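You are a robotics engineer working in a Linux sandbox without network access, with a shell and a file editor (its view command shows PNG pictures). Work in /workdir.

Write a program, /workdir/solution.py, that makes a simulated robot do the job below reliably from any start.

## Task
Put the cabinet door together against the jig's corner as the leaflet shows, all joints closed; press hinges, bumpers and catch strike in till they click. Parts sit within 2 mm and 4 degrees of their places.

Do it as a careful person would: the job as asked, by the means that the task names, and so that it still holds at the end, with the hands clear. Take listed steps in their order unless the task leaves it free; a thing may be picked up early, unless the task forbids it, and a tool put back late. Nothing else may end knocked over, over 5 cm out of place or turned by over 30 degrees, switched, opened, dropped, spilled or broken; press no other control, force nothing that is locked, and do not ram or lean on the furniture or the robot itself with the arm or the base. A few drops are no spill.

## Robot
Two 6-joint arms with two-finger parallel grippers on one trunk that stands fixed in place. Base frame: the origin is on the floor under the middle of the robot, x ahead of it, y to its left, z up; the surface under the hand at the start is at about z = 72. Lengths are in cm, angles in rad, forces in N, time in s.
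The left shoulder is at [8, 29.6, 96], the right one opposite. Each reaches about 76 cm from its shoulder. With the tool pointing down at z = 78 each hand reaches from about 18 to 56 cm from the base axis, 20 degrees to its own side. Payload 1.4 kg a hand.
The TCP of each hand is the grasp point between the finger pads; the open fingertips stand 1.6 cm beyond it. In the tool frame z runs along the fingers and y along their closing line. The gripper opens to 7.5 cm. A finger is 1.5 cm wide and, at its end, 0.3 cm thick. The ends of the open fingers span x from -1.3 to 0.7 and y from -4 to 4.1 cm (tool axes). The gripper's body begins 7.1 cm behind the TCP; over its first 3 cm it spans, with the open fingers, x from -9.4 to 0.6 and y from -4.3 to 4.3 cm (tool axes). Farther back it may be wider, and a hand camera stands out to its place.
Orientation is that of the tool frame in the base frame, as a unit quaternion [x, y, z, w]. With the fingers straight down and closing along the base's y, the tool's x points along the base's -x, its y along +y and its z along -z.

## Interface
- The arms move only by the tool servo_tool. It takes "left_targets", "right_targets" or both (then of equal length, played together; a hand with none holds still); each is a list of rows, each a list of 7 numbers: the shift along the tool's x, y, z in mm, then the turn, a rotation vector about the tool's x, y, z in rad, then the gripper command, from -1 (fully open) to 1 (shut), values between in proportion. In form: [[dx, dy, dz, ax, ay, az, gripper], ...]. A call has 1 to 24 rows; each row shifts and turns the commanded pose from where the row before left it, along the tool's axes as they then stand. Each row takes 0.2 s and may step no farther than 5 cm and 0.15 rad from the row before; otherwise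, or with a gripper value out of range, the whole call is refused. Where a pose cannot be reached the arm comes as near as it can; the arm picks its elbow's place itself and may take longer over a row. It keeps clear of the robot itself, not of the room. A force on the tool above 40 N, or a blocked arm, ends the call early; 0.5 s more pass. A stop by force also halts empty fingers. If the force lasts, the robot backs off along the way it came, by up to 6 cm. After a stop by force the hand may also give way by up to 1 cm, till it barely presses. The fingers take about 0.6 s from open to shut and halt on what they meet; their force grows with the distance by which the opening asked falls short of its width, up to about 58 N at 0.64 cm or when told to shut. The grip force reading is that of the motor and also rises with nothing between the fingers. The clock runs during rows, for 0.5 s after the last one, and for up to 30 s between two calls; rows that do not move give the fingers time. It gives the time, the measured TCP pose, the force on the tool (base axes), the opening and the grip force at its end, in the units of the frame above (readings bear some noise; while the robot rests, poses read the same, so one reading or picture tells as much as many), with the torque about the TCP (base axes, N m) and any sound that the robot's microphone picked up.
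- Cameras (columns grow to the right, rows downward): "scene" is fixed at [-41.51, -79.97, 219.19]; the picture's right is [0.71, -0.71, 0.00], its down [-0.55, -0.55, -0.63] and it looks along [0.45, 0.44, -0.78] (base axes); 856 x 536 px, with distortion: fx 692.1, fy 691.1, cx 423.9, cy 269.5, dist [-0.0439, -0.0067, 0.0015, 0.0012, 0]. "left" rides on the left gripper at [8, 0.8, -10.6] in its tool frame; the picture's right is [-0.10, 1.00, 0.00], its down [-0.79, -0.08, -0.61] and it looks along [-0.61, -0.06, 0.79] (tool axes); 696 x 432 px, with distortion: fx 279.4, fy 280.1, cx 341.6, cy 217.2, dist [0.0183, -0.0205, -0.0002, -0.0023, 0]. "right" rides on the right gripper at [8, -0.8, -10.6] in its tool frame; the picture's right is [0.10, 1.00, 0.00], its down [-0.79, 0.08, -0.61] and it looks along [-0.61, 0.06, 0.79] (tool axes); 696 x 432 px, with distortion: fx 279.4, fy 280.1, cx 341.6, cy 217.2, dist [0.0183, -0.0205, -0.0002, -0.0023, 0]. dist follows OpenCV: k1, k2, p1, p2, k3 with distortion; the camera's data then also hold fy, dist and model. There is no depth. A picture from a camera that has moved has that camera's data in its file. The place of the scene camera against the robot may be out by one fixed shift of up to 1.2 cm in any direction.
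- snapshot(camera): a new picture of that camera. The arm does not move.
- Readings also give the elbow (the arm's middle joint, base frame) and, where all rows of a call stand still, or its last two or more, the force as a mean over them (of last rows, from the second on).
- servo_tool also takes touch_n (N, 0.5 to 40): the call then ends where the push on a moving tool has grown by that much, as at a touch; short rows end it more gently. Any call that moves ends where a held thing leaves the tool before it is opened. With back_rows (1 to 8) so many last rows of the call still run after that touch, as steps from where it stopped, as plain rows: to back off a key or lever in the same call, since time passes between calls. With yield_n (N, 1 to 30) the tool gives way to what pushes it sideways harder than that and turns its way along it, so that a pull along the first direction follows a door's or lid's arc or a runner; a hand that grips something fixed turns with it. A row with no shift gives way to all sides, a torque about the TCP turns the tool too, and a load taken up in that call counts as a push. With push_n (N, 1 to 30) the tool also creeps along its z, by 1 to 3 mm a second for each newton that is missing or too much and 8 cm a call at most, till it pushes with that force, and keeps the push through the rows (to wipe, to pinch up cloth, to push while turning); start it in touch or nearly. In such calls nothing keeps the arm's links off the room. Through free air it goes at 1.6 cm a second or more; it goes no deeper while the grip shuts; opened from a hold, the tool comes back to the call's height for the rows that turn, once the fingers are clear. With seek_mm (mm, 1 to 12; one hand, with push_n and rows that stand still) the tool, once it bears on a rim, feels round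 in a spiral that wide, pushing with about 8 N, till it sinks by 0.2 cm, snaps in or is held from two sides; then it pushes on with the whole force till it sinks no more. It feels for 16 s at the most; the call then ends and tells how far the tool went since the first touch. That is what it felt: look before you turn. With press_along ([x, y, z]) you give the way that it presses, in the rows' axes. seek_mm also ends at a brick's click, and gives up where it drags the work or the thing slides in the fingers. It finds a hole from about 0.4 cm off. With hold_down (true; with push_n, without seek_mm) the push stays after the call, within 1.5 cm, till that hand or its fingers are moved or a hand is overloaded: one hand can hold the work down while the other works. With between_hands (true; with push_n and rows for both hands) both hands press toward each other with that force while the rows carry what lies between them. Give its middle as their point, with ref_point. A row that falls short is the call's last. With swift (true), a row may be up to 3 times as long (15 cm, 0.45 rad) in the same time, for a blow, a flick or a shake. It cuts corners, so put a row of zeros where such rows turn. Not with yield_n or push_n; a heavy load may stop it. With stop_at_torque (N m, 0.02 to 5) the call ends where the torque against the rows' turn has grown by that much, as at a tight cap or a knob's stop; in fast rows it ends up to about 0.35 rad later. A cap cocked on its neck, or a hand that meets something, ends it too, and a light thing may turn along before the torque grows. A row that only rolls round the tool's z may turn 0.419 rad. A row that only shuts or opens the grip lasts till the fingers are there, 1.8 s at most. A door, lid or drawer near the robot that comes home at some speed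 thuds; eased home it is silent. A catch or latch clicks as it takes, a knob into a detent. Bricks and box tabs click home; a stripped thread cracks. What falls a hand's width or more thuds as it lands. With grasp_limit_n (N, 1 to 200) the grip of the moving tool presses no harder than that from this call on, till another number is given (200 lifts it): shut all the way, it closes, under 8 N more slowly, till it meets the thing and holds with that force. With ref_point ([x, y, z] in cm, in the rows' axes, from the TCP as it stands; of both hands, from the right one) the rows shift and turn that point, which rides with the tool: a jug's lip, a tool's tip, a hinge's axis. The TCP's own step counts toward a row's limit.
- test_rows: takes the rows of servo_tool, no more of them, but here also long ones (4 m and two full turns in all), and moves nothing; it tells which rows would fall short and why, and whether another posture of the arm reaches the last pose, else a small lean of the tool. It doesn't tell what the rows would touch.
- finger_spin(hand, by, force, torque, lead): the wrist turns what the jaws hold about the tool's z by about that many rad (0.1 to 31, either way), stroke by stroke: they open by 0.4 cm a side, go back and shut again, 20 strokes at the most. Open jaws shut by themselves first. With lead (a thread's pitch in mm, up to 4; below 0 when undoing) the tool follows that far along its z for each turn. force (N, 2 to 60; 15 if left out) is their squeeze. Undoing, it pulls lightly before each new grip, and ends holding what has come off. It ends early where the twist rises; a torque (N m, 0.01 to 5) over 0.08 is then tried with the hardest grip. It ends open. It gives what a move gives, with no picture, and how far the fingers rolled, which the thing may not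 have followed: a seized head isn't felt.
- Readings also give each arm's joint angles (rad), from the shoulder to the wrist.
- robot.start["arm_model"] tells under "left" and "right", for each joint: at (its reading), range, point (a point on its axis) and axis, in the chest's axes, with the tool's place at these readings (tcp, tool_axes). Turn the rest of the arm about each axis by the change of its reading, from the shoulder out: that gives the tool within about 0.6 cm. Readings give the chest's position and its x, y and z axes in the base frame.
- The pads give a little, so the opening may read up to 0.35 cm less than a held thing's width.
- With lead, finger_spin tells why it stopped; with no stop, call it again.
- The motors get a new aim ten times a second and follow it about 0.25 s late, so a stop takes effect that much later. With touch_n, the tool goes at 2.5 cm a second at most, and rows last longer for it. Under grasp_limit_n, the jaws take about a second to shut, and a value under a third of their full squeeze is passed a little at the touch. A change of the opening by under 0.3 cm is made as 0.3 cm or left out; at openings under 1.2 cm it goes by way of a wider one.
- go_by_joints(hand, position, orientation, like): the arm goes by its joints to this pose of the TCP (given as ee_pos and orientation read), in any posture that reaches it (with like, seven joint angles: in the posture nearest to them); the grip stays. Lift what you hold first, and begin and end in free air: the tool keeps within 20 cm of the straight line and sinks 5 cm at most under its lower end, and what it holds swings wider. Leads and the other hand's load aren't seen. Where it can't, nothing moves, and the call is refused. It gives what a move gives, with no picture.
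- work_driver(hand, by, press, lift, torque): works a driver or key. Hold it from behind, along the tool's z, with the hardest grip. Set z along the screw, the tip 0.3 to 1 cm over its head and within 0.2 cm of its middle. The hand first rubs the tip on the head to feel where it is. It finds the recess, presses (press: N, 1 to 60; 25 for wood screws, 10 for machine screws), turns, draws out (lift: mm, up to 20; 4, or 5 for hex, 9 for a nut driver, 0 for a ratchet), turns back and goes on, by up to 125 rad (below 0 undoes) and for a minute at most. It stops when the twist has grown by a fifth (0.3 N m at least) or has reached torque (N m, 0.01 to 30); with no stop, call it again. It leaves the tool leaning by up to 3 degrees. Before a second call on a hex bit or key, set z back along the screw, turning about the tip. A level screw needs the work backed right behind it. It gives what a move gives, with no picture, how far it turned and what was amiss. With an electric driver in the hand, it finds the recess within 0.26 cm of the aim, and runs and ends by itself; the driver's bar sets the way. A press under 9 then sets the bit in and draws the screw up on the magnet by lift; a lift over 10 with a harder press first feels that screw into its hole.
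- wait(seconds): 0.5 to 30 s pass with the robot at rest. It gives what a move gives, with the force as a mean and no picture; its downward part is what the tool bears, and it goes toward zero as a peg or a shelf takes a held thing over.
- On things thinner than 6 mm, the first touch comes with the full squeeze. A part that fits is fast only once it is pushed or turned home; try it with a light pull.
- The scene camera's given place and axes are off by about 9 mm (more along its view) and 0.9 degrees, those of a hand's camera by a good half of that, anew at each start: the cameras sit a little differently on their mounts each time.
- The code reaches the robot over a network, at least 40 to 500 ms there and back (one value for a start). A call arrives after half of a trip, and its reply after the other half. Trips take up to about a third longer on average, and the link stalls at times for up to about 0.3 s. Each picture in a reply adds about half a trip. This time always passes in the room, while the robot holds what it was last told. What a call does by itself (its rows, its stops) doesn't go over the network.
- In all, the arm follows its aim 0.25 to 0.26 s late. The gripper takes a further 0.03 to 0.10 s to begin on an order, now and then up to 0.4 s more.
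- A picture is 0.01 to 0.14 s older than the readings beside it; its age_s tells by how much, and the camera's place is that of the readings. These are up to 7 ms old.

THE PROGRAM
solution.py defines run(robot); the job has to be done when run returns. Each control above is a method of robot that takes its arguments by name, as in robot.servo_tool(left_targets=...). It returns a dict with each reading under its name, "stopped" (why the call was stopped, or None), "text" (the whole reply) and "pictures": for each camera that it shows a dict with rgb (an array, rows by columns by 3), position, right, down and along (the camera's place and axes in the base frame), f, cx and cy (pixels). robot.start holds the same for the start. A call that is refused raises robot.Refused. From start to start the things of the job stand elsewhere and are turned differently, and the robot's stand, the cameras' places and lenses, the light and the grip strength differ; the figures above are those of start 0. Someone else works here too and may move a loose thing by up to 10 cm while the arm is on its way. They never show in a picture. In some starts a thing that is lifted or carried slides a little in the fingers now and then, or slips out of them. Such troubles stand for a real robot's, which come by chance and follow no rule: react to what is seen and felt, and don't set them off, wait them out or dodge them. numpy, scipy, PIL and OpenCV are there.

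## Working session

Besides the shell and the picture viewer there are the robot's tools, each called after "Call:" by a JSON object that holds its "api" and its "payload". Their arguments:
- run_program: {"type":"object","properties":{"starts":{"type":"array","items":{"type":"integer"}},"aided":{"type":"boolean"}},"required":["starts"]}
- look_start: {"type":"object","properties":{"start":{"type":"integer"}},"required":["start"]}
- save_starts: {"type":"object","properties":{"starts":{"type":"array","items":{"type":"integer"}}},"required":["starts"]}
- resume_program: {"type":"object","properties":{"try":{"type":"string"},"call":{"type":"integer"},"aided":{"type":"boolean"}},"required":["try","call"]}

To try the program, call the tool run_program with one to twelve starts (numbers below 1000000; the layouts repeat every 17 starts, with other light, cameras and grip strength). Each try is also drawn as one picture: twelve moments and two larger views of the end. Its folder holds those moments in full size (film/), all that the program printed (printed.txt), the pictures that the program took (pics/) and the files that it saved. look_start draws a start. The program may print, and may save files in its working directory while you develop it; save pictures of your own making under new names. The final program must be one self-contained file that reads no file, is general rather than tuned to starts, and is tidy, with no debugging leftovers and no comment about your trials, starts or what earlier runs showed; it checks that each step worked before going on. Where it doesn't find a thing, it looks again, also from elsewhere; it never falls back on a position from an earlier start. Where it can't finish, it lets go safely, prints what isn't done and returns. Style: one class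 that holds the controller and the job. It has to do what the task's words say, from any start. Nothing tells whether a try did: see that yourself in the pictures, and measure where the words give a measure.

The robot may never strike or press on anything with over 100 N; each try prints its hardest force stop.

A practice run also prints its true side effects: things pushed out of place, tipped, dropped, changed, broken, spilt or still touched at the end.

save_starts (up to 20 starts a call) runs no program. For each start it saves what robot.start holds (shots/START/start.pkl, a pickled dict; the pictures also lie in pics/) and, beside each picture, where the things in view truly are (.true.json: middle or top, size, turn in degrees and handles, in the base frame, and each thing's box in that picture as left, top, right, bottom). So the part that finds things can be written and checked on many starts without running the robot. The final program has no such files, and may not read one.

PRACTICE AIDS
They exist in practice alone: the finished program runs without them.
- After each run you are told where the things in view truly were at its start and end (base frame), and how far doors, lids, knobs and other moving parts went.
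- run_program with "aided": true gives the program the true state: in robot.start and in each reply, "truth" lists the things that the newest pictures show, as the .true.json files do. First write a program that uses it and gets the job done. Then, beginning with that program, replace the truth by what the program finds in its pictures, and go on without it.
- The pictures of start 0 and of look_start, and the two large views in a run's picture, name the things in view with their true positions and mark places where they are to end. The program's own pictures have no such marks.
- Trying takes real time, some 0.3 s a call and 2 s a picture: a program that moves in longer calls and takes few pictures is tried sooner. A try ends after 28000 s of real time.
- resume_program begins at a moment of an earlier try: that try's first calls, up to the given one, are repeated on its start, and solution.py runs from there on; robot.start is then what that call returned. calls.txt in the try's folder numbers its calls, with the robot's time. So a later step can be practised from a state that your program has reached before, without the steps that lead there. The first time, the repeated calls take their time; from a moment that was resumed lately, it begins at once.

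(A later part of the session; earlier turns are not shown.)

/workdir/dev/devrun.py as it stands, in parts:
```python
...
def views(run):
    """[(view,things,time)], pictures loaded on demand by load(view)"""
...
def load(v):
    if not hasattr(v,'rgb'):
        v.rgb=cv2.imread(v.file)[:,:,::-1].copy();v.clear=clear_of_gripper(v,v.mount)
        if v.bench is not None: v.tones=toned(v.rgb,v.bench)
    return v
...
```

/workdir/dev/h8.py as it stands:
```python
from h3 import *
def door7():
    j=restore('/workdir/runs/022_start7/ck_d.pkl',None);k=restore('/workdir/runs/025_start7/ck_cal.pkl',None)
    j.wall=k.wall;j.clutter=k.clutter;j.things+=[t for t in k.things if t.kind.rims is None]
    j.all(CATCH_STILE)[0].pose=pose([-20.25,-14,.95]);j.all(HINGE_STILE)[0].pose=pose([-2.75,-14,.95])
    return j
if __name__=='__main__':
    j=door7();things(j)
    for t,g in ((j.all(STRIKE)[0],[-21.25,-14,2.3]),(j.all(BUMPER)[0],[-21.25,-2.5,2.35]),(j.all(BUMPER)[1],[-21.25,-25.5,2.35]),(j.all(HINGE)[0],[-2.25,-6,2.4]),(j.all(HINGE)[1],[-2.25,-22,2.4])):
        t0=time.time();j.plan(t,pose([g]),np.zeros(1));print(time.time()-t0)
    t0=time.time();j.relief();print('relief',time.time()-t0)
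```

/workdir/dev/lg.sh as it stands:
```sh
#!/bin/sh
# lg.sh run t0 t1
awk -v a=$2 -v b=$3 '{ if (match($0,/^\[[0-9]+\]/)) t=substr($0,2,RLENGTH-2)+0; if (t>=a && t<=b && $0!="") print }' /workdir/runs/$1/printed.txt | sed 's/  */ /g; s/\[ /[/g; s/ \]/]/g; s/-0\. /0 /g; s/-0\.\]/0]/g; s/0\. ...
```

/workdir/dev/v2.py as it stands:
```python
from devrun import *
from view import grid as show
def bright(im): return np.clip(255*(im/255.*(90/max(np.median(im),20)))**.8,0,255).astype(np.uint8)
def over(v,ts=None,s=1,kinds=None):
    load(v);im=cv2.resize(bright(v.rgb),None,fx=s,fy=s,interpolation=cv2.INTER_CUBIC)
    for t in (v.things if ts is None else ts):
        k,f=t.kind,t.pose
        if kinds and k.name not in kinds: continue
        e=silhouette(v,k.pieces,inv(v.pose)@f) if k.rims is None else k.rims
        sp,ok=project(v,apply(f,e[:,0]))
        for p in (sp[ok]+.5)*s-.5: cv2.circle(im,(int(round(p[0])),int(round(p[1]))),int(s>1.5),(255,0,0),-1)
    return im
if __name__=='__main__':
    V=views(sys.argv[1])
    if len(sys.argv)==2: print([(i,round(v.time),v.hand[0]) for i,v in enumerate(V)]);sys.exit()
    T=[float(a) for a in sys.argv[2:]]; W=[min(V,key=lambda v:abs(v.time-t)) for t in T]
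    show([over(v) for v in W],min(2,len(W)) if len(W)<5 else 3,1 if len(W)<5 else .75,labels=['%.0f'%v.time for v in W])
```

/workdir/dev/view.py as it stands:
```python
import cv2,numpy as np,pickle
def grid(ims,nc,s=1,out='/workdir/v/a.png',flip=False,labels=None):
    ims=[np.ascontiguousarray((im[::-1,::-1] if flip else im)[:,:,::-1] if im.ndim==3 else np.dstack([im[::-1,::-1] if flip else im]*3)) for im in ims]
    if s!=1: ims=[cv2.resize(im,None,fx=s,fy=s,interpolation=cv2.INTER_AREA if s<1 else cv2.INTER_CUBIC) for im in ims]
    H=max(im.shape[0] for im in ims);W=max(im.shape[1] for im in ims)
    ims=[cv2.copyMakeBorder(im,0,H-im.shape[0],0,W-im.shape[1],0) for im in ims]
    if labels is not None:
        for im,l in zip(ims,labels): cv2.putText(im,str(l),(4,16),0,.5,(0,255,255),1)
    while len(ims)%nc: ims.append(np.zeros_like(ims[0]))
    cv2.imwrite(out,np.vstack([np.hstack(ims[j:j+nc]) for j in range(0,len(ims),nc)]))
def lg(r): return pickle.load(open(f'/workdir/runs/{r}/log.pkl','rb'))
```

```bash
cd /workdir; grep -n "CHECKPOINT\|FAILED" runs/042_start88/printed.txt | cut -c1-120; sh dev/lg.sh 042_start88 1150 1480 200 | grep -v "TEXT" | head -130
```

```text
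27:CHECKPOINT cal call 93 t 204.9
52:CHECKPOINT clear call 126 t 263.4
83:CHECKPOINT b1 call 203 t 423.9
108:CHECKPOINT b2 call 255 t 518.3
136:CHECKPOINT b3 call 312 t 626.0
164:CHECKPOINT b4 call 369 t 728.4
194:CHECKPOINT b5 call 433 t 841.1
236:CHECKPOINT b6 call 541 t 1042.7
263:CHECKPOINT b7 call 605 t 1169.6
301:CHECKPOINT h1 call 695 t 1346.3
324:[1398] FAILED RuntimeError('the fingers missed the hinge')
335:[1445] FAILED RuntimeError("the fingers don't get round the hinge")
360:[1536] FAILED RuntimeError("the fingers don't get round the hinge")
371:[1595] FAILED RuntimeError("the fingers don't get round the hinge")
379:[1646] FAILED RuntimeError("the fingers don't get round the hinge")
391:[1737] FAILED RuntimeError('the fingers missed the hinge')
393:CHECKPOINT x call 870 t 1738.6
408:CHECKPOINT end call 873 t 1743.5
[1153] anchor 0.96 [0.1 -0.03 0 -0.31 0.35 -0.05]
[1153] slid 0.56>0.59 [0.01 0 0 0 0 0]
[1153] fit catch stile 0.56 0.56 [0.02 -0.04 0 0 0 0.] [-20.23 -13.86 0.95]
[1167] anchor 0.95 [0.16 0.12 0.01 -0.17 0.32 -0.1]
[1167] anchor 0.90 [0.06 0.12 0.14 -0.3 0.19 -0.26]
[1167] fit catch stile 0.78 0.78 [0.05 -0.22 0 0 0 0] [-20.2 -14.03 0.95]
[1167] SEATED catch stile [0.05 -0.03 0 0 0 0.1]
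[1167] SEATED catch stile [0.05 -0.03 0 0 0 0.1]
CHECKPOINT b7 call 605 t 1169.6
 cpu 200 rss 295
[1170] plan hinge r 33.4 = 4.8+2.3+1.7+24.6 stage [-16.5 -39.3 0.6] 1.0 z [0.68 0.07 -0.73] [0 0.87 -0.5] cam -0.7 0.9 w 1.7 2.8 
[1170] plan hinge r 33.4 = 4.8+2.3+1.7+24.6 stage [-16.5 -39.3 0.6] 1.0 z [0.68 0.07 -0.73] [0 0.87 -0.5] cam -0.7 0.9 w 1.7 2.8 
[1186] fit hinge 0.41 0.55 [-0.19 -0.07 0.24 -0.02 -0.03 -0.04] [-8.94 -58.92 1.62]
[1198] closed 1.71 [-0.22 0.01 -0.15 0 0 0.]
[1202] fit hinge 0.27 0.44 [0.1 0.06 -0.2 0 0.05 0.] [-9.3 -58.76 4.87]
[1202] in hand False 1.71 [1.31 0 6.18]
[1212] restless 0.10816653826391655
[1213] fit hinge 0.65 0.77 [-0.01 0.06 0.11 0.01 0 0] [-16.57 -39.64 3.41]
[1213] in hand True 1.71 [1.32 0 6.09]
[1222] put 0.47 [0.31 0.21 0.5 0.02 0 -0.01]
[1227] plan hinge l 17.1 = 7.7+2.2+7.3+0.0 GOAL [-2.2 -6. 1.9] 1.0 z [-0.01 -0.71 -0.71] [0.71 0 -0.71] cam -0.7 -0.7 w 1.7 2.8 
[1247] fit hinge 0.58 0.56 [0.18 0.11 0.16 -0.01 0 0.01] [-16.02 -38.95 0.76]
[1265] closed 1.71 [-0.12 0.17 -0.18 0.01 0 0]
[1269] fit hinge 0.46 0.61 [0.01 0.04 0.22 -0.02 0 0] [-16.34 -38.47 4.26]
[1269] in hand False 1.71 [-0.26 0 3.66]
[1276] fit hinge 0.51 0.68 [-0.04 0.02 0.19 0 0 0] [-2.84 -5.7 4.51]
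[1276] in hand False 1.71 [-0.26 0 3.66]
[1285] fit hinge stile 0.78 0.78 [0.02 0.07 -0.08 0 0 0.01] [-2.73 -13.93 0.87]
[1285] fit hinge 0.33 0.5 [0.02 0 0 0 0 0.] [-2.84 -6.28 3.01]
[1285] at [-0.63 -0.2 0.] way [0.97 0.26 0.] turn [-0.16 -0.74 -0.36]
[1291] touched 0 [-0.28 0 -0.01] 0.01
[1295] swept [0.21 0.04 -0.94] 0.94
[1297] press 6 [0.1 -0.06 0.16] [-1.1, -0.4, 7.8]
[1298] press 8 [0.18 -0.07 0.21] [-1.0, -0.1, 8.6]
[1300] press 9 [0.2 -0.08 0.19] [-0.7, -0.6, 9.9]
[1301] press 11 [0.21 -0.06 0.19] [-1.2, 0.0, 11.8]
[1302] press 12 [0.2 -0.04 0.12] [-0.6, -0.1, 15.5]
[1308] fingertips 0 [0.34 0 -0.94] 6.5
[1318] fit hinge stile 0.97 0.97 [0.2 0.02 0.02 0 0 0.] [-2.55 -13.98 0.97]
[1318] fit hinge 0.67 0.78 [0.07 0.01 0.07 0 0 0.] [-2.18 -5.99 1.97]
[1333] press 6 [0.16 -0.08 0.11] [-6.4, 1.9, 7.3]
[1335] press 10 [0.23 -0.03 0.12] [2.0, -0.8, 11.9]
[1336] press 14 [0.21 -0.09 0.07] [-3.4, 0.3, 15.0]
[1338] press 18 [0.23 -0.04 0] [0.0, 0.5, 19.1]
[1339] press 22 [0.13 0.1 -0.17] [3.8, -0.6, 22.0]
CHECKPOINT h1 call 695 t 1346.3
 cpu 221 rss 295
[1346] plan hinge r 63.6 = 17.9+2.3+5.2+38.2 stage [-21.5 11.3 1.3] -0.3 z [0.65 -0.11 -0.75] [0.33 0.58 -0.74] cam -0.7 -0.7 w 1.7 4.8 SKEW -60
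[1372] restless 0.17804493814764866
[1374] fit hinge 0.53 0.71 [0.38 -0.11 -0.31 -0.02 0.03 -0.02] [16.24 -54.64 1.33]
[1378] STOPPED stopped in row 2 (right hand): the force on the tool passed its limit at 40 N (the readings are from after the stop); the commanded pose is now the measured one
[1380] STOPPED stopped in row 4 (right hand): the force on the tool passed its limit at 40 N (the readings are from after the stop); the commanded pose is now the measured one
[1383] STOPPED stopped in row 3 (right hand): the force on the tool passed its limit at 40 N (the readings are from after the stop); the commanded pose is now the measured one
[1385] STOPPED stopped in row 3 (right hand): the force on the tool passed its limit at 40 N (the readings are from after the stop); the commanded pose is now the measured one
[1387] STOPPED stopped in row 3 (right hand): the force on the tool passed its limit at 40 N (the readings are from after the stop); the commanded pose is now the measured one
[1390] STOPPED stopped in row 4 (right hand): the force on the tool passed its limit at 40 N (the readings are from after the stop); the commanded pose is now the measured one
[1392] STOPPED stopped in row 3 (right hand): the force on the tool passed its limit at 40 N (the readings are from after the stop); the commanded pose is now the measured one
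[1393] stands 0.10987402222426668
[1394] STOPPED stopped in row 3 (right hand): the force on the tool passed its limit at 40 N (the readings are from after the stop); the commanded pose is now the measured one
[1397] closed 0.0 [-0.18 0.11 -0.32 0 0 0.]
[1398] FAILED RuntimeError('the fingers missed the hinge')
[1412] restless 0.17999999999999577
[1425] again hinge 0.91 [16.12 -54.79 1.36]
[1425] plan hinge r 82.9 = 24.5+4.1+4.1+50.1 stage [-21.5 11.3 1.3] -0.3 z [0.67 -0.29 -0.69] [0.2 0.7 -0.68] cam -0.7 -0.7 w 1.25 1.9 
[1436] fit hinge 0.55 0.4 [0.25 0.3 -0.05 -0.01 0.04 0.05] [16.37 -54.49 1.38]
[1439] STOPPED stopped in row 9 (right hand): the force on the tool passed its limit at 40 N (the readings are from after the stop); the commanded pose is now the measured one
[1441] STOPPED stopped in row 3 (right hand): the force on the tool passed its limit at 40 N (the readings are from after the stop); the commanded pose is now the measured one
[1444] STOPPED stopped in row 5 (right hand): the force on the tool passed its limit at 40 N (the readings are from after the stop); the commanded pose is now the measured one
[1445] FAILED RuntimeError("the fingers don't get round the hinge")
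[1470] again hinge 0.86 [16.07 -54.67 1.55]
[1470] plan hinge r 87.7 = 29.3+4.1+4.1+50.1 stage [-21.5 11.3 1.3] -0.3 z [0.66 -0.29 -0.69] [0.2 0.7 -0.68] cam -0.7 -0.7 w 1.25 1.9 
```

```bash
cd /workdir/dev; cat src/10_robot.py; grep -c "force on the tool passed" ../runs/0[34]*/printed.txt | grep -v ":0"
```

```text
# ---------------------------------------------------------------- the robot (the right arm mirrors the left)

HANDS = {"left": 1, "right": -1}
LINKS = np.array([[6, 30, 96], [2, 0, 0], [0, 0, 26.4], [24.5, 0, 6], [0, 0, -7.4], [0, 0, 0]])
AXES = np.array([-Z, Y, Y, Y, X, Z])
ZEROS = np.array([0, 0, 1, 1, 1, 0]) * np.pi / 2
LIMITS = np.array([[-2.583, -1.536, 0.3, -1.536, 0.035, -2.059], [3.019, 2.059, 3.054, 1.536, 3.107, 2.059]])
WRIST = np.array([-4.4, 0, -16.63])
LINK_WEIGHTS = 9.8 * np.array([1.5, 1.0, 0.45, 0.4, 0.7])
DOWN = turned(Y, 180)
FULL_OPENING = 7.5
FRICTION = np.array([3, 6, 5.5, 5, 4.5, 4]) / 1000  # how far each joint trails its command
STIFFNESS = np.array([75, 75, 75, 11, 11, 10]) * 100  # N cm for each rad that a joint is off its command
FINGERTIP = np.array([-0.15, 0, 1.5])

# A finger's sections: z, the x of its sloping edge, and its thickness. Its straight edge lies at FINGER_FRONT.
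FINGER_FRONT = 0.57
FINGER = np.array([[1.6, -0.9, 0.27], [0.9, -1.2, 0.38], [-0.4, -2.3, 0.57], [-1.6, -3.4, 0.86], [-2.4, -4.2, 1.15],
                   [-6.0, -8.4, 2.5], [-7.1, -9.4, 2.6]])
# Straight edges of the fingers' outline as the left camera sees it: the finger's side and two points.
FINGER_EDGES = np.array([
    [-1, 0.609, -2.380, -5.216, 0.603, -0.888, -1.665], [-1, 0.575, -0.625, -0.594, 0.578, -0.273, 1.335],
    [-1, -1.188, 0.000, 0.785, -3.973, -0.163, -2.320], [-1, 0.421, -2.475, -6.256, -1.277, -2.474, -6.257],
    [1, 0.568, 0.874, -1.566, 0.570, 2.175, -4.661], [1, 0.547, 0.292, 1.336, 0.554, 0.602, -0.407],
    [1, -1.033, -0.007, 0.949, -3.364, 0.107, -1.641], [1, 0.387, 2.465, -5.747, 0.389, 2.466, -6.721],
    [1, 0.153, 2.531, -6.939, -0.582, 2.537, -6.935], [1, 0.628, -1.481, -6.440, 0.611, -2.730, -6.430]])

# Each joint truly stands off its reading by a constant, by its give under load and by its backlash.
JOINT_ERRORS = np.array([[0] * 6, [0, 5e-4, 7e-4, 8e-3, 11e-3, 9e-3], [24e-4, 5e-4, 5e-4, 10e-4, 15e-4, 5e-4]])
JOINT_ERROR_SPREAD = np.array([[1e-4, 0.007, 0.007, 0.035, 0.035, 0.035], [1e-4] * 3 + [1e-3] * 3, [4e-4] * 6])
MOUNT_SPREAD = np.repeat([0.8, 0.012], 3)
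VIEW_SPREAD = np.repeat([0.03, 0.0008], 3)


def mirrored(hand, frame):
    flip = np.array([1, HANDS[hand], 1, 1])
    return frame * flip * flip[:, None]


def aimed(x, y, z, yaw=0, pitch=0, lean=0):
    """A tool pose: fingers down, then leant to the left, pitched outward and turned about the vertical."""
    return pose([x, y, z]) @ turned(Z, yaw) @ turned(Y, -pitch) @ turned(X, lean) @ DOWN


def drawn_mount(hand):
    """The camera's pose in the tool frame by the robot's data."""
    side = HANDS[hand]
    right, along = np.array([-0.0975 * side, 0.9952, 0]), np.array([-0.6083, -0.0596 * side, 0.7915])
    axes = np.column_stack([right, np.cross(along, right), along])
    return pose([8, 0.8 * side, -10.6], Rotation.from_matrix(axes).as_rotvec())


def forward(hand, joints):
    """The frames of the six joints and of the tool."""
    frame, frames = np.eye(4), []
    for i in range(6):
        frame = frame @ pose(LINKS[i], np.multiply.outer(joints[..., i] - ZEROS[i], AXES[i]))
        frames.append(frame)
    frames.append(frame @ DOWN @ pose(-WRIST))
    return mirrored(hand, np.stack(frames, -3))


def inverse(hand, tool):
    """The joint angles for a tool pose, elbow up. Out of reach, the elbow's angle falls outside its limits."""
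    link = mirrored(hand, tool) @ pose(WRIST) @ DOWN
    x, y, z = np.moveaxis(link[..., :3, 3] - LINKS[0], -1, 0)
    swing = -np.arctan2(y, x)
    wrist = pose(turn=np.multiply.outer(swing, Z)) @ link
    pitch = np.arctan2(wrist[..., 0, 2], wrist[..., 2, 2])
    out = np.hypot(x, y) - LINKS[1, 0] - LINKS[4, 2] * np.sin(pitch)
    up = z - LINKS[4, 2] * np.cos(pitch)
    upper, fore = length(LINKS[2]), length(LINKS[3])
    bend = np.arccos(np.clip((out ** 2 + up ** 2 - upper ** 2 - fore ** 2) / (2 * upper * fore), -1, 1))
    lift = np.arctan2(out, up) - np.arctan2(fore * np.sin(bend), upper + fore * np.cos(bend))
    elbow = bend + np.arctan2(LINKS[3, 2], LINKS[3, 0])
    side = np.pi / 2 - np.arcsin(np.clip(wrist[..., 1, 2], -1, 1))
    roll = np.arctan2(wrist[..., 1, 0], wrist[..., 1, 1])
    return np.stack([swing, lift, elbow, pitch + np.pi - lift - elbow, side, roll], -1)


def slack(joints):
    """How far the joint nearest to a limit is from it."""
    return np.minimum(joints - LIMITS[0], LIMITS[1] - joints).min(-1)


def jacobian(hand, frames, point):
    """For each joint, the twist that it gives to a point riding with the tool."""
    axes = HANDS[hand] * np.einsum("...jik,jk->...ji", frames[..., :6, :3, :3], AXES * [1, HANDS[hand], 1])
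    return np.concatenate([np.cross(axes, point[..., None, :] - frames[..., :6, :3, 3]), axes], -1)


def bearing(arm, frames, force):
    """The joints' torques, in N cm, with which the arm's working point exerts a force."""
    levers = jacobian(arm.hand, frames, apply(frames[..., -1, :, :], [arm.point])[..., 0, :])[..., :3]
    return np.einsum("...ij,...j->...i", levers, force @ base_of(arm)[:3, :3])


def error_terms(arm, joints, force):
    """What JOINT_ERRORS are multiplied by. The arm's drift is the way that each joint last moved."""
    frames = forward(arm.hand, joints)
    origins = frames[..., :3, 3]
    centres = [(origins[..., i, :] + origins[..., i + 1, :]) / 2 for i in range(1, 5)]
    centres.append(apply(frames[..., 6, :, :], [[WRIST[0], 0, -10]])[..., 0, :])
    torque = -(bearing(arm, frames, force) + sum(weight * jacobian(arm.hand, frames, centre)[..., 2] * (np.arange(6) <= i + 1)
                                                 for i, (weight, centre) in enumerate(zip(LINK_WEIGHTS, centres)))) / 100
    return np.stack([np.ones_like(torque), torque, np.clip(torque / 0.05 - arm.drift, -1, 1)], -2)


def finger_points(opening, sections=FINGER, across=(0, 1)):
    """Points on the outer and inner faces of both fingers, in the tool frame."""
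    points = np.array([[FINGER_FRONT + (back - FINGER_FRONT) * part, opening / 2 + layer * thickness * (1 - part / 2), z]
                       for z, back, thickness in sections for part in across for layer in (0, 1)])
    return np.stack([points, points * [1, -1, 1]])


def base_of(arm):
    return pose(arm.state[24:27], arm.state[27:30])


def joints_for(arm, tools):
    """The joint angles that the arm reads with its tool truly at these poses, but for its give."""
    return inverse(arm.hand, inv(base_of(arm)) @ tools) - arm.state[:6]


def off_body(points):
    """How far points in the robot's frame are from its platform, the arms' feet and the mast."""
    x, y, z = np.moveaxis(points, -1, 0)
    above = np.minimum(z - 85, np.minimum(np.hypot(x - 6, np.abs(y) - 30) - 7, np.hypot(x, y) - 9))
    return np.maximum(np.maximum(x - 16.8, np.abs(y) - 44.5), above)


def eased(count):
    parts = np.linspace(0, 1, count + 1)
    return 0.4 * parts + 0.6 * parts ** 2 * (3 - 2 * parts)


def between(arm, start, end, parts):
    """Poses between two, as the joints turn evenly; where the tool turns little, it keeps to the straight line."""
    parts = parts[:, None]
    joints = joints_for(arm, start) * (1 - parts) + joints_for(arm, end) * parts
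    path = base_of(arm) @ forward(arm.hand, joints + arm.state[:6])[:, -1]
    if length(twist_between(start, end)[3:]) < 0.3:
        path[:, :3, 3] = start[:3, 3] * (1 - parts) + end[:3, 3] * parts
    return path


def reachable_steps(start, path):
    """The path with its first poses drawn toward the start, so that no step is longer than a row may be."""
    path = path.copy()
    for i, goal in enumerate(path):
        step = twist_between(start, goal)
        start = path[i] = nudged(start, step / max(1, length(step[:3]) / 4.9, length(step[3:]) / 0.148))
    return path


../runs/037_start34/printed.txt:1
../runs/037_start45/printed.txt:1
../runs/037_start50/printed.txt:7
../runs/038_start37/printed.txt:1
../runs/039_start37/printed.txt:1
../runs/040_start55/printed.txt:2
../runs/040_start57/printed.txt:2
../runs/041_start77/printed.txt:6
../runs/041_start79/printed.txt:2
../runs/041_start81/printed.txt:2
../runs/042_start100/printed.txt:6
../runs/042_start85/printed.txt:2
../runs/042_start88/printed.txt:46
../runs/042_start89/printed.txt:2
```

```bash
cd /workdir/dev; sh lg.sh 042_start88 1470 1740 200 | grep -v "TEXT" | cut -c1-150 | head -60; cat > t10.py <<'E'
from devrun import *
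V=views('042_start88')
for v in V:
    if v.time>1340: print(round(v.time),v.hand,v.joints)
L=pickle.load(open('lay.pkl','rb'))
print(L[3] if len(str(L[3]))<1500 else str(L[3])[:1500])
E
python3 t10.py
```

```text
[1470] again hinge 0.86 [16.07 -54.67 1.55]
[1470] plan hinge r 87.7 = 29.3+4.1+4.1+50.1 stage [-21.5 11.3 1.3] -0.3 z [0.66 -0.29 -0.69] [0.2 0.7 -0.68] cam -0.7 -0.7 w 1.25 1.9 
[1481] restless 2.9880763042466043
[1482] fit hinge 0.16 0.33 [0.27 0.55 -0.05 -0.01 0.06 0.02] [16.34 -54.12 1.51]
[1488] restless 0.38392707640904805
[1501] again hinge 0.84 [16.02 -54.63 1.53]
[1514] restless 2.8553458634638336
[1515] restless 1.3824977396003124
[1516] fit hinge 0.21 0.27 [-0.05 -0.3 0 -0.01 0.02 0.09] [15.97 -54.93 1.53]
[1522] STOPPED stopped in row 14 (right hand): the force on the tool passed its limit at 40 N (the readings are from after the stop); the commanded po
[1524] STOPPED stopped in row 4 (right hand): the force on the tool passed its limit at 40 N (the readings are from after the stop); the commanded pos
[1526] STOPPED stopped in row 3 (right hand): the force on the tool passed its limit at 40 N (the readings are from after the stop); the commanded pos
[1529] STOPPED stopped in row 3 (right hand): the force on the tool passed its limit at 40 N (the readings are from after the stop); the commanded pos
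[1531] STOPPED stopped in row 4 (right hand): the force on the tool passed its limit at 40 N (the readings are from after the stop); the commanded pos
[1533] STOPPED stopped in row 4 (right hand): the force on the tool passed its limit at 40 N (the readings are from after the stop); the commanded pos
[1536] STOPPED stopped in row 4 (right hand): the force on the tool passed its limit at 40 N (the readings are from after the stop); the commanded pos
[1536] FAILED RuntimeError("the fingers don't get round the hinge")
[1557] again hinge 0.83 [16.01 -54.63 1.52]
[1557] plan hinge l inf = inf+2.2+inf+0.0 GOAL [-2.2 -22. 1.9] 1.0 z [-0.57 -0.64 -0.52] [-0.26 0 0.97] cam 0.9 0.3 w 1.7 0.6 
[1557] plan hinge r 74.2 = 31.1+1.8+3.2+38.2 stage [-21.5 11.3 1.3] -0.3 z [0.68 -0.1 -0.73] [0.33 0.58 -0.74] cam -0.7 -0.7 w 1.7 4.8 SKEW -60
[1583] restless 0.6862943974709397
[1585] restless 0.4172529209004978
[1586] fit hinge 0.45 0.56 [0.51 -0.14 -0.05 0.02 0.04 0.04] [16.52 -54.78 1.47]
[1588] STOPPED stopped in row 6 (right hand): the force on the tool passed its limit at 40 N (the readings are from after the stop); the commanded pos
[1594] STOPPED stopped in row 17 (right hand): the force on the tool passed its limit at 40 N (the readings are from after the stop); the commanded po
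[1595] FAILED RuntimeError("the fingers don't get round the hinge")
[1619] again hinge 0.92 [16.19 -54.84 1.24]
[1619] plan hinge r 69.6 = 26.3+1.8+3.3+38.2 stage [-21.5 11.3 1.3] -0.3 z [0.7 -0.15 -0.7] [0.35 0.61 -0.71] cam -0.7 -0.7 w 1.7 4.3 SKEW -60
[1638] fit hinge 0.46 0.55 [0.06 0.18 -0.08 -0.01 0.04 -0.02] [16.24 -54.66 1.27]
[1642] STOPPED stopped in row 3 (right hand): the force on the tool passed its limit at 40 N (the readings are from after the stop); the commanded pos
[1645] STOPPED stopped in row 5 (right hand): the force on the tool passed its limit at 40 N (the readings are from after the stop); the commanded pos
[1646] FAILED RuntimeError("the fingers don't get round the hinge")
[1671] again hinge 0.9 [16.17 -54.86 1.25]
[1671] plan hinge r 92.8 = 34.4+4.1+4.1+50.1 stage [-21.5 11.3 1.3] -0.3 z [0.66 -0.29 -0.69] [0.2 0.7 -0.68] cam -0.7 -0.7 w 1.25 1.9 
[1682] restless 4.335285457729391
[1683] restless 0.5647123161398232
[1684] restless 0.7526619427073489
[1685] fit hinge 0.16 0.33 [0.21 0.54 -0.01 -0.03 0.04 0.02] [16.37 -54.32 1.38]
[1695] OFF [-1.55 -0.08 -2.61 0.01 0.08 0] True
[1710] again hinge 0.87 [16. -54.6 1.57]
[1716] fit hinge 0.81 0.69 [0.35 0.17 -0.19 0 0.02 0.05] [16.34 -54.43 1.38]
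[1736] closed 0.09 [-0.27 0.04 -0.31 0 0.01 0.]
[1737] FAILED RuntimeError('the fingers missed the hinge')
Not done: the fingers missed the hinge. Still to be fitted: hinge, bumper, bumper, catch strike.
CHECKPOINT x call 870 t 1738.6
 cpu 290 rss 346
 hinge stile [-2.75 -14. 0.95] z [0 0 1.] yaw 90
 catch stile [-20.25 -14. 0.95] z [0 0 1.] yaw 90
 rail [-11.5 -25.6 0.95] z [0 0 1.] yaw -90
 rail [-11.5 -2.5 0.95] z [0 0 1.] yaw 90
 plank [-11.58 -14. 0.92] z [0 0 1.] yaw 90
 plank [-15.9 -14. 0.92] z [0 0 1.] yaw 90
 plank [-7.25 -14. 0.92] z [0 0 1.] yaw 90
 block [5.67 -44.34 0.15] z [0 0 1.] yaw 89
 hinge [14.76 -56.49 0.65] z [-0.59 -0.76 -0.27] yaw 142
 hinge [-2.26 -6. 4.6] z [0 0 1.] yaw 90
 bumper [-24.27 -55.55 0.1] z [-0.5 -0.87 0.] yaw 150
 bumper [-2.21 -54.76 0.02] z [0.96 -0.3 0.] yaw -107
 catch strike [12.55 -42.12 0.37] z [0 0 1.] yaw 92
CHECKPOINT end call 873 t 1743.5
1374 right [-0.13  1.31  0.63  0.39  1.59  0.14]
1414 right [ 0.05  1.11  0.91  0.5   1.82 -1.58]
1425 right [-0.16  1.08  0.88  0.56  1.61  1.73]
1436 right [-0.03  1.39  0.53  0.35  1.84  0.76]
1458 right [ 0.05  1.15  0.85  0.55  1.82 -1.59]
1470 right [-0.16  1.12  0.81  0.61  1.61  1.72]
1482 right [-0.03  1.42  0.54  0.41  1.85  0.75]
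1489 right [-0.16  1.09  0.87  0.57  1.61  1.72]
1501 right [-0.07  1.08  0.87  0.56  1.53 -1.55]
1516 right [-0.03  1.43  0.49  0.42  1.83  0.76]
1546 right [-0.17  1.1   0.87  0.58  1.6   1.73]
1557 right [-0.07  1.09  0.88  0.56  1.52 -1.55]
1586 right [-0.14  1.38  0.48  0.42  1.57  0.13]
1609 right [ 0.04  1.13  0.87  0.52  1.82 -1.59]
1619 right [0.   1.09 0.91 0.46 2.01 1.36]
1638 right [-0.13  1.32  0.64  0.27  1.63  0.09]
1660 right [ 0.06  1.12  0.89  0.52  1.82 -1.58]
1671 right [-0.16  1.1   0.85  0.58  1.62  1.73]
1685 right [-0.03  1.43  0.54  0.39  1.84  0.75]
1699 right [ 0.05  1.12  0.89  0.51  1.82 -1.59]
1710 right [-0.17  1.09  0.85  0.59  1.61  1.72]
1716 right [-0.01  1.34  0.62  0.27  1.89  0.75]
[('catch stile', array([-13.45,   7.65,   0.3 ]), 3.0, 0), ('catch strike', array([ 12.65, -42.15,   0.3 ]), -67.0, 0), ('hinge', array([-11.15, -59.05,   0.5 ]), -87.0, 105), ('hinge', array([ 14.45, -56.55,   0.5 ]), -41.0, 105), ('plank', array([-17.25, -50.65,   0.6 ]), -1.0, 0), ('plank', array([-13.65, -43.35,   0.6 ]), 1.0, 0), ('plank', array([ -8.95, -36.15,   0.6 ]), -4.0, 5), ('rail', array([-17.45,  26.75,   0.3 ]), -95.0, 0), ('rail', array([ 1.85, 25.75,  0.3 ]), -104.0, 0), ('hinge stile', array([-8.85, 16.75,  0.3 ]), 2.0, 0), ('bumper', array([-13.75, -21.95,   0.7 ]), 150.0, 90), ('bumper', array([ -1.95, -54.75,   0.1 ]), 161.0, 90)]
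```

```bash
cd /workdir; for r in runs/03[6-9]_start* runs/04*; do n=${r##*start}; l=$((n%17)); grep -E "\] plan (hinge|catch strike|bumper|plank|rail) [lr] " $r/printed.txt | awk -v r=$r -v l=$l '{split($0,a," = "); split(a[2],b,"+"); if (b[1]+0>9 && b[1]!="inf") print r,l,$0}' | cut -c1-210; done | grep -v "plan bumper . 2[0-9].*GOAL" | head -50; grep -h "shove\|dragged" runs/0[34]*/printed.txt | head -20
```

```text
runs/037_start34 0 [1522] plan hinge r 58.0 = 10.6+4.1+4.8+38.6 stage [-16.5   7.5   1.3] -0.3 z [ 0.32 -0.59 -0.74] [ 0.21  0.61 -0.77] cam -0.6 -0.6 w 1.25 1.9 
runs/037_start35 1 [1413] plan catch strike r 19.8 = 10.1+1.3+8.4+0.0 GOAL [-21.2 -14.    2.3] 1.0 z [ 0.61  0.02 -0.79] [ 0.16  0.59 -0.79] cam -0.6 -0.6 w 1.8 1.9 
runs/037_start35 1 [1656] plan bumper l 27.4 = 12.3+2.4+1.7+11.1 stage [-24.   12.5   0.3] 1.0 z [ 0.34 -0.62 -0.71] [ 0.35 -0.61 -0.71] cam -0.7 0.7 w 1.4 0.6 
runs/037_start50 16 [1672] plan hinge r 49.0 = 12.4+2.2+1.9+32.5 stage [ -1.5 -52.5   1.3] -0.3 z [ 0.28  0.69 -0.67] [ 0.64 -0.37 -0.67] cam -0.7 -0.7 w 1.7 1.2 SKEW -10
runs/040_start55 4 [1897] plan bumper r 46.3 = 16.1+1.1+2.4+26.7 stage [-16.5 -37.    0.1] 0.0 z [ 0.65  0.16 -0.74] [ 0.58 -0.33 -0.74] cam -0.7 -0.7 w 1.4 1.4 SKEW -30
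runs/040_start55 4 [1919] plan bumper r 43.8 = 13.6+1.1+2.4+26.7 stage [-16.5 -37.    0.1] 0.0 z [ 0.65  0.18 -0.74] [ 0.58 -0.33 -0.74] cam -0.7 -0.7 w 1.4 0.9 SKEW -10
runs/040_start57 6 [1012] plan rail l 16.8 = 9.9+1.4+5.5+0.0 GOAL [-12.7 -27.2   1. ] 1.0 z [-0.06 -0.12 -0.99] [ 0.13 -0.   -0.99] cam 0.1 0.1 w 5.0 1.9 
runs/040_start67 16 [1455] plan hinge r 43.7 = 11.8+1.8+2.0+28.1 stage [-14.  -55.4   1.3] -0.3 z [ 0.33  0.59 -0.74] [ 0.33 -0.58 -0.74] cam -0.7 -0.7 w 1.7 1.8 SKEW -20
runs/041_start77 9 [2203] plan bumper r 49.1 = 17.6+2.1+2.9+26.5 stage [ -6.5 -43.9   0.1] 0.0 z [ 0.62  0.09 -0.78] [ 0.31 -0.55 -0.78] cam -0.6 -0.6 w 1.4 1.9 SKEW -50
runs/041_start79 11 [205] plan bumper l 45.4 = 9.6+4.0+1.9+29.9 stage [-24.   13.6   0.1] 0.0 z [ 0.26 -0.01 -0.97] [-0.  0. -1.] cam -0.3 -0.0 w 2.0 1.4 SKEW 30
runs/041_start81 13 [1000] plan hinge r 29.9 = 9.3+2.3+6.0+12.3 stage [-14.  -25.5   3.1] 1.0 z [-0.22  0.46 -0.86] [ 0.    0.97 -0.26] cam 0.5 -1.0 w 1.7 1.1 
runs/041_start81 13 [1000] plan hinge r 29.9 = 9.3+2.3+6.0+12.3 stage [-14.  -25.5   3.1] 1.0 z [-0.22  0.46 -0.86] [ 0.    0.97 -0.26] cam 0.5 -1.0 w 1.7 1.1 
runs/041_start83 15 [2254] plan bumper l 32.5 = 21.8+2.3+8.5+0.0 GOAL [-21.2  -2.5   2.3] 1.0 z [ 0.63 -0.33 -0.71] [-0.18 -0.68 -0.71] cam -0.7 0.7 w 1.4 1.1 
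runs/042_start100 15 [1010] plan plank l 20.5 = 15.1+4.3+1.1+0.0 GOAL [-16.2 -16.9   0.9] 1.0 z [-0.04  0.02 -1.  ] [-0.   -0.13 -0.99] cam -0.0 -0.1 w 4.4 0.6 
runs/042_start100 15 [2703] plan bumper l 31.7 = 18.8+2.3+10.6+0.0 GOAL [-22.4 -25.6   2.3] 1.0 z [ 0.64 -0.29 -0.71] [ 0.02  0.71 -0.71] cam -0.7 0.7 w 1.4 1.1 
runs/042_start101 16 [1236] plan hinge r 45.8 = 13.5+2.3+2.0+28.1 stage [-14.  -55.4   1.3] -0.3 z [ 0.19  0.54 -0.82] [-0.   -0.59 -0.81] cam 0.6 0.6 w 1.7 1.7 SKEW -10
runs/042_start86 1 [1702] plan catch strike r 22.0 = 10.6+0.2+11.3+0.0 GOAL [-21.2 -14.    2.3] 1.0 z [ 0.71  0.01 -0.71] [ 0.18  0.68 -0.71] cam -0.7 -0.7 w 1.8 1.1 
runs/042_start88 3 [1346] plan hinge r 63.6 = 17.9+2.3+5.2+38.2 stage [-21.5  11.3   1.3] -0.3 z [ 0.65 -0.11 -0.75] [ 0.33  0.58 -0.74] cam -0.7 -0.7 w 1.7 4.8 SKEW -60
runs/042_start88 3 [1425] plan hinge r 82.9 = 24.5+4.1+4.1+50.1 stage [-21.5  11.3   1.3] -0.3 z [ 0.67 -0.29 -0.69] [ 0.2   0.7  -0.68] cam -0.7 -0.7 w 1.25 1.9 
runs/042_start88 3 [1470] plan hinge r 87.7 = 29.3+4.1+4.1+50.1 stage [-21.5  11.3   1.3] -0.3 z [ 0.66 -0.29 -0.69] [ 0.2   0.7  -0.68] cam -0.7 -0.7 w 1.25 1.9 
runs/042_start88 3 [1557] plan hinge r 74.2 = 31.1+1.8+3.2+38.2 stage [-21.5  11.3   1.3] -0.3 z [ 0.68 -0.1  -0.73] [ 0.33  0.58 -0.74] cam -0.7 -0.7 w 1.7 4.8 SKEW -60
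runs/042_start88 3 [1619] plan hinge r 69.6 = 26.3+1.8+3.3+38.2 stage [-21.5  11.3   1.3] -0.3 z [ 0.7  -0.15 -0.7 ] [ 0.35  0.61 -0.71] cam -0.7 -0.7 w 1.7 4.3 SKEW -60
runs/042_start88 3 [1671] plan hinge r 92.8 = 34.4+4.1+4.1+50.1 stage [-21.5  11.3   1.3] -0.3 z [ 0.66 -0.29 -0.69] [ 0.2   0.7  -0.68] cam -0.7 -0.7 w 1.25 1.9 
runs/042_start89 4 [2014] plan bumper r 44.5 = 13.6+2.4+1.8+26.7 stage [-16.5 -37.    0.1] 0.0 z [ 0.64  0.19 -0.74] [ 0.58 -0.33 -0.74] cam -0.7 -0.7 w 1.4 0.9 SKEW -10
[246]  dragged [-3.32 -0.03  0.04  0.   -0.03  0.  ]
[269]  dragged [ 0.08  0.62  0.02 -0.04 -0.   -0.01]
[650]  dragged [1.5 0.  0. ] [ 0.12  0.    0.01 -0.01  0.06 -0.  ]
[652]  dragged [1.5 0.  0. ] [ 2.35  0.27 -0.02  0.01 -0.03  0.  ]
[1139]  dragged [0.  1.5 0. ] [ 0.07  0.7   0.02 -0.04  0.   -0.  ]
[1141]  dragged [0.  1.5 0. ] [ 0.02  0.71  0.02 -0.04 -0.   -0.01]
[1142]  dragged [0.  1.5 0. ] [ 0.02  0.76  0.03 -0.04 -0.   -0.  ]
[1185]  dragged [1.06 1.06 0.  ] [ 0.07  0.16  0.   -0.04  0.04  0.  ]
[1187]  dragged [1.06 1.06 0.  ] [ 0.04  0.14  0.   -0.05  0.04  0.  ]
[1189]  dragged [1.06 1.06 0.  ] [ 0.13  0.28  0.02 -0.04  0.04  0.01]
[1223]  dragged [1.06 1.06 0.  ] [ 0.06  0.12  0.01 -0.04  0.04 -0.  ]
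[1225]  dragged [1.06 1.06 0.  ] [ 0.08  0.21  0.02 -0.04  0.04  0.  ]
[1227]  dragged [1.06 1.06 0.  ] [1.09 1.07 0.02 0.   0.   0.  ]
[806]  dragged [ 1.39 -0.57  0.  ] [ 1.05 -1.03 -0.43 -0.02  0.02 -0.  ]
[951]  dragged [0.57 1.39 0.  ] [ 0.1   0.45 -0.01 -0.04  0.03 -0.  ]
[953]  dragged [0.57 1.39 0.  ] [ 0.07  0.48 -0.03 -0.04  0.02  0.  ]
[954]  dragged [0.57 1.39 0.  ] [ 0.07  0.54  0.01 -0.05  0.02  0.01]
[986]  dragged [1.77 1.77 0.  ] [ 0.18  0.31  0.01 -0.06  0.07  0.  ]
[988]  dragged [1.77 1.77 0.  ] [ 0.21  0.42 -0.01 -0.07  0.06  0.  ]
[991]  dragged [1.77 1.77 0.  ] [ 0.33  0.61  0.02 -0.06  0.05  0.01]
```

```bash
cd /workdir/dev; cat > t11.py <<'E'
from devrun import *
L=pickle.load(open('lay.pkl','rb'))
CORN=[(46.4,23.8),(56.4,18.8),(56.4,18.8),(61.4,18.8),(51.4,13.8),(46.4,28.8),(46.4,13.8),(46.4,13.8),(51.4,28.8),(51.4,28.8),(56.4,33.8),(46.4,33.8),(51.4,23.8),(51.4,23.8),(51.4,23.8),(51.4,33.8),(51.4,23.8)]
for i in range(17):
    out=[]
    for n,p,yaw,tilt in L[i]:
        q=p[:2]+CORN[i]+np.array([.32,.17]); r=min(np.hypot(q[0]-6,q[1]-s*30)-2 for s in (1,-1))
        if r>56: out.append((n,round(r,1),int(yaw)))
    print(i,out)
E
python3 t11.py; sed -n 1,40p p2.py
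```

```text
0 []
1 [('catch strike', np.float64(64.5), -58)]
2 [('rail', np.float64(59.1), -124), ('bumper', np.float64(66.9), 70)]
3 [('catch strike', np.float64(66.7), -67), ('hinge', np.float64(68.6), -41), ('rail', np.float64(57.4), -104)]
4 [('bumper', np.float64(61.0), -149)]
5 []
6 []
7 []
8 [('bumper', np.float64(59.3), 43)]
9 [('catch strike', np.float64(60.5), -62), ('rail', np.float64(60.8), -78), ('bumper', np.float64(62.2), -122)]
10 [('hinge', np.float64(61.3), -151)]
11 [('hinge', np.float64(58.0), 101)]
12 []
13 [('hinge', np.float64(57.5), -54)]
14 [('hinge', np.float64(58.1), -112), ('hinge', np.float64(58.5), -140)]
15 [('hinge', np.float64(59.8), -69)]
16 [('hinge', np.float64(61.5), -12), ('rail', np.float64(56.3), -118)]
from h8 import *
import copy
CORN=[(46.4,23.8),(56.4,18.8),(56.4,18.8),(61.4,18.8),(51.4,13.8),(46.4,28.8),(46.4,13.8),(51.4,13.8),(51.4,28.8),(51.4,28.8),(56.4,33.8),(46.4,33.8),(51.4,23.8),(51.4,23.8),(51.4,23.8),(51.4,33.8),(51.4,23.8)]
LAY=pickle.load(open('/workdir/dev/lay.pkl','rb'))
def hw_pose(n,c,y,t):
    if n=='hinge': k=HINGE; f=turned(Z,y+90)@k.rests[int(t>45)]
    elif n=='bumper': k=BUMPER; f=turned(Z,y)@k.rests[0]
    else: k=STRIKE; f=k.rests[0]
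    m=apply(f,[k.middle])[0]; lev=0 if -26.5<c[0]<1.5 and -30.5<c[1]<1.5 else BENCH
    return k,pose([c[0]-m[0],c[1]-m[1],lev])@f
def synth(i,door=True):
    j=door7(); j.things=[t for t in j.things if t.kind.rims is not None and t.kind is not BLOCK and (door or t.kind in (JIG,LEAFLET))]
    for a in j.arms: a.state[24:30]=[-CORN[i][0],-CORN[i][1],-72.6,0,0,0]
    for n,c,y,t in LAY[i]:
        if n in('hinge','bumper','catch strike'): j.things.append(thing_at(*hw_pose(n,c,y,t)))
        elif not door:
            k={'plank':PLANK,'rail':RAIL,'hinge stile':HINGE_STILE,'catch stile':CATCH_STILE}[n]
            j.things.append(thing_at(k,pose([c[0],c[1],c[2]+.05])@turned(Z,y+(0 if k is RAIL else 90))))
    return j
if __name__=='__main__':
    j=door7();things(j);print();things(synth(7))
```

```bash
cd /workdir/dev; python3 v2.py 042_start88 1374 1425 1436 1716; ls ../runs/042_start88 ../runs/042_start88/film; grep -n -B1 -A3 "137[6-9]\.\|138[0-3]\." ../runs/042_start88/calls.txt | cut -c1-250 | head -30
```

```text
../runs/042_start88:
calls.txt
ck_b1.pkl
ck_b2.pkl
ck_b3.pkl
ck_b4.pkl
ck_b5.pkl
ck_b6.pkl
ck_b7.pkl
ck_cal.pkl
ck_clear.pkl
ck_end.pkl
ck_h1.pkl
ck_x.pkl
film
film.png
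pics
printed.txt
solution.py
views.pkl

../runs/042_start88/film:
00_0s.png
01_33s.png
02_88s.png
03_169s.png
04_302s.png
05_418s.png
06_638s.png
07_874s.png
08_1077s.png
09_1261s.png
10_1556s.png
11_1752s.png
701-701 1373.9 s snapshot
702:702 1376.6 s servo_tool
703:703 1377.6 s servo_tool
704:704 1378.5 s go_by_joints
705:705 1380.3 s servo_tool
706:706 1381.2 s go_by_joints
707:707 1382.7 s servo_tool
708:708 1383.7 s go_by_joints
709-709 1384.8 s servo_tool
710-710 1385.8 s go_by_joints
711-711 1387.3 s servo_tool
```

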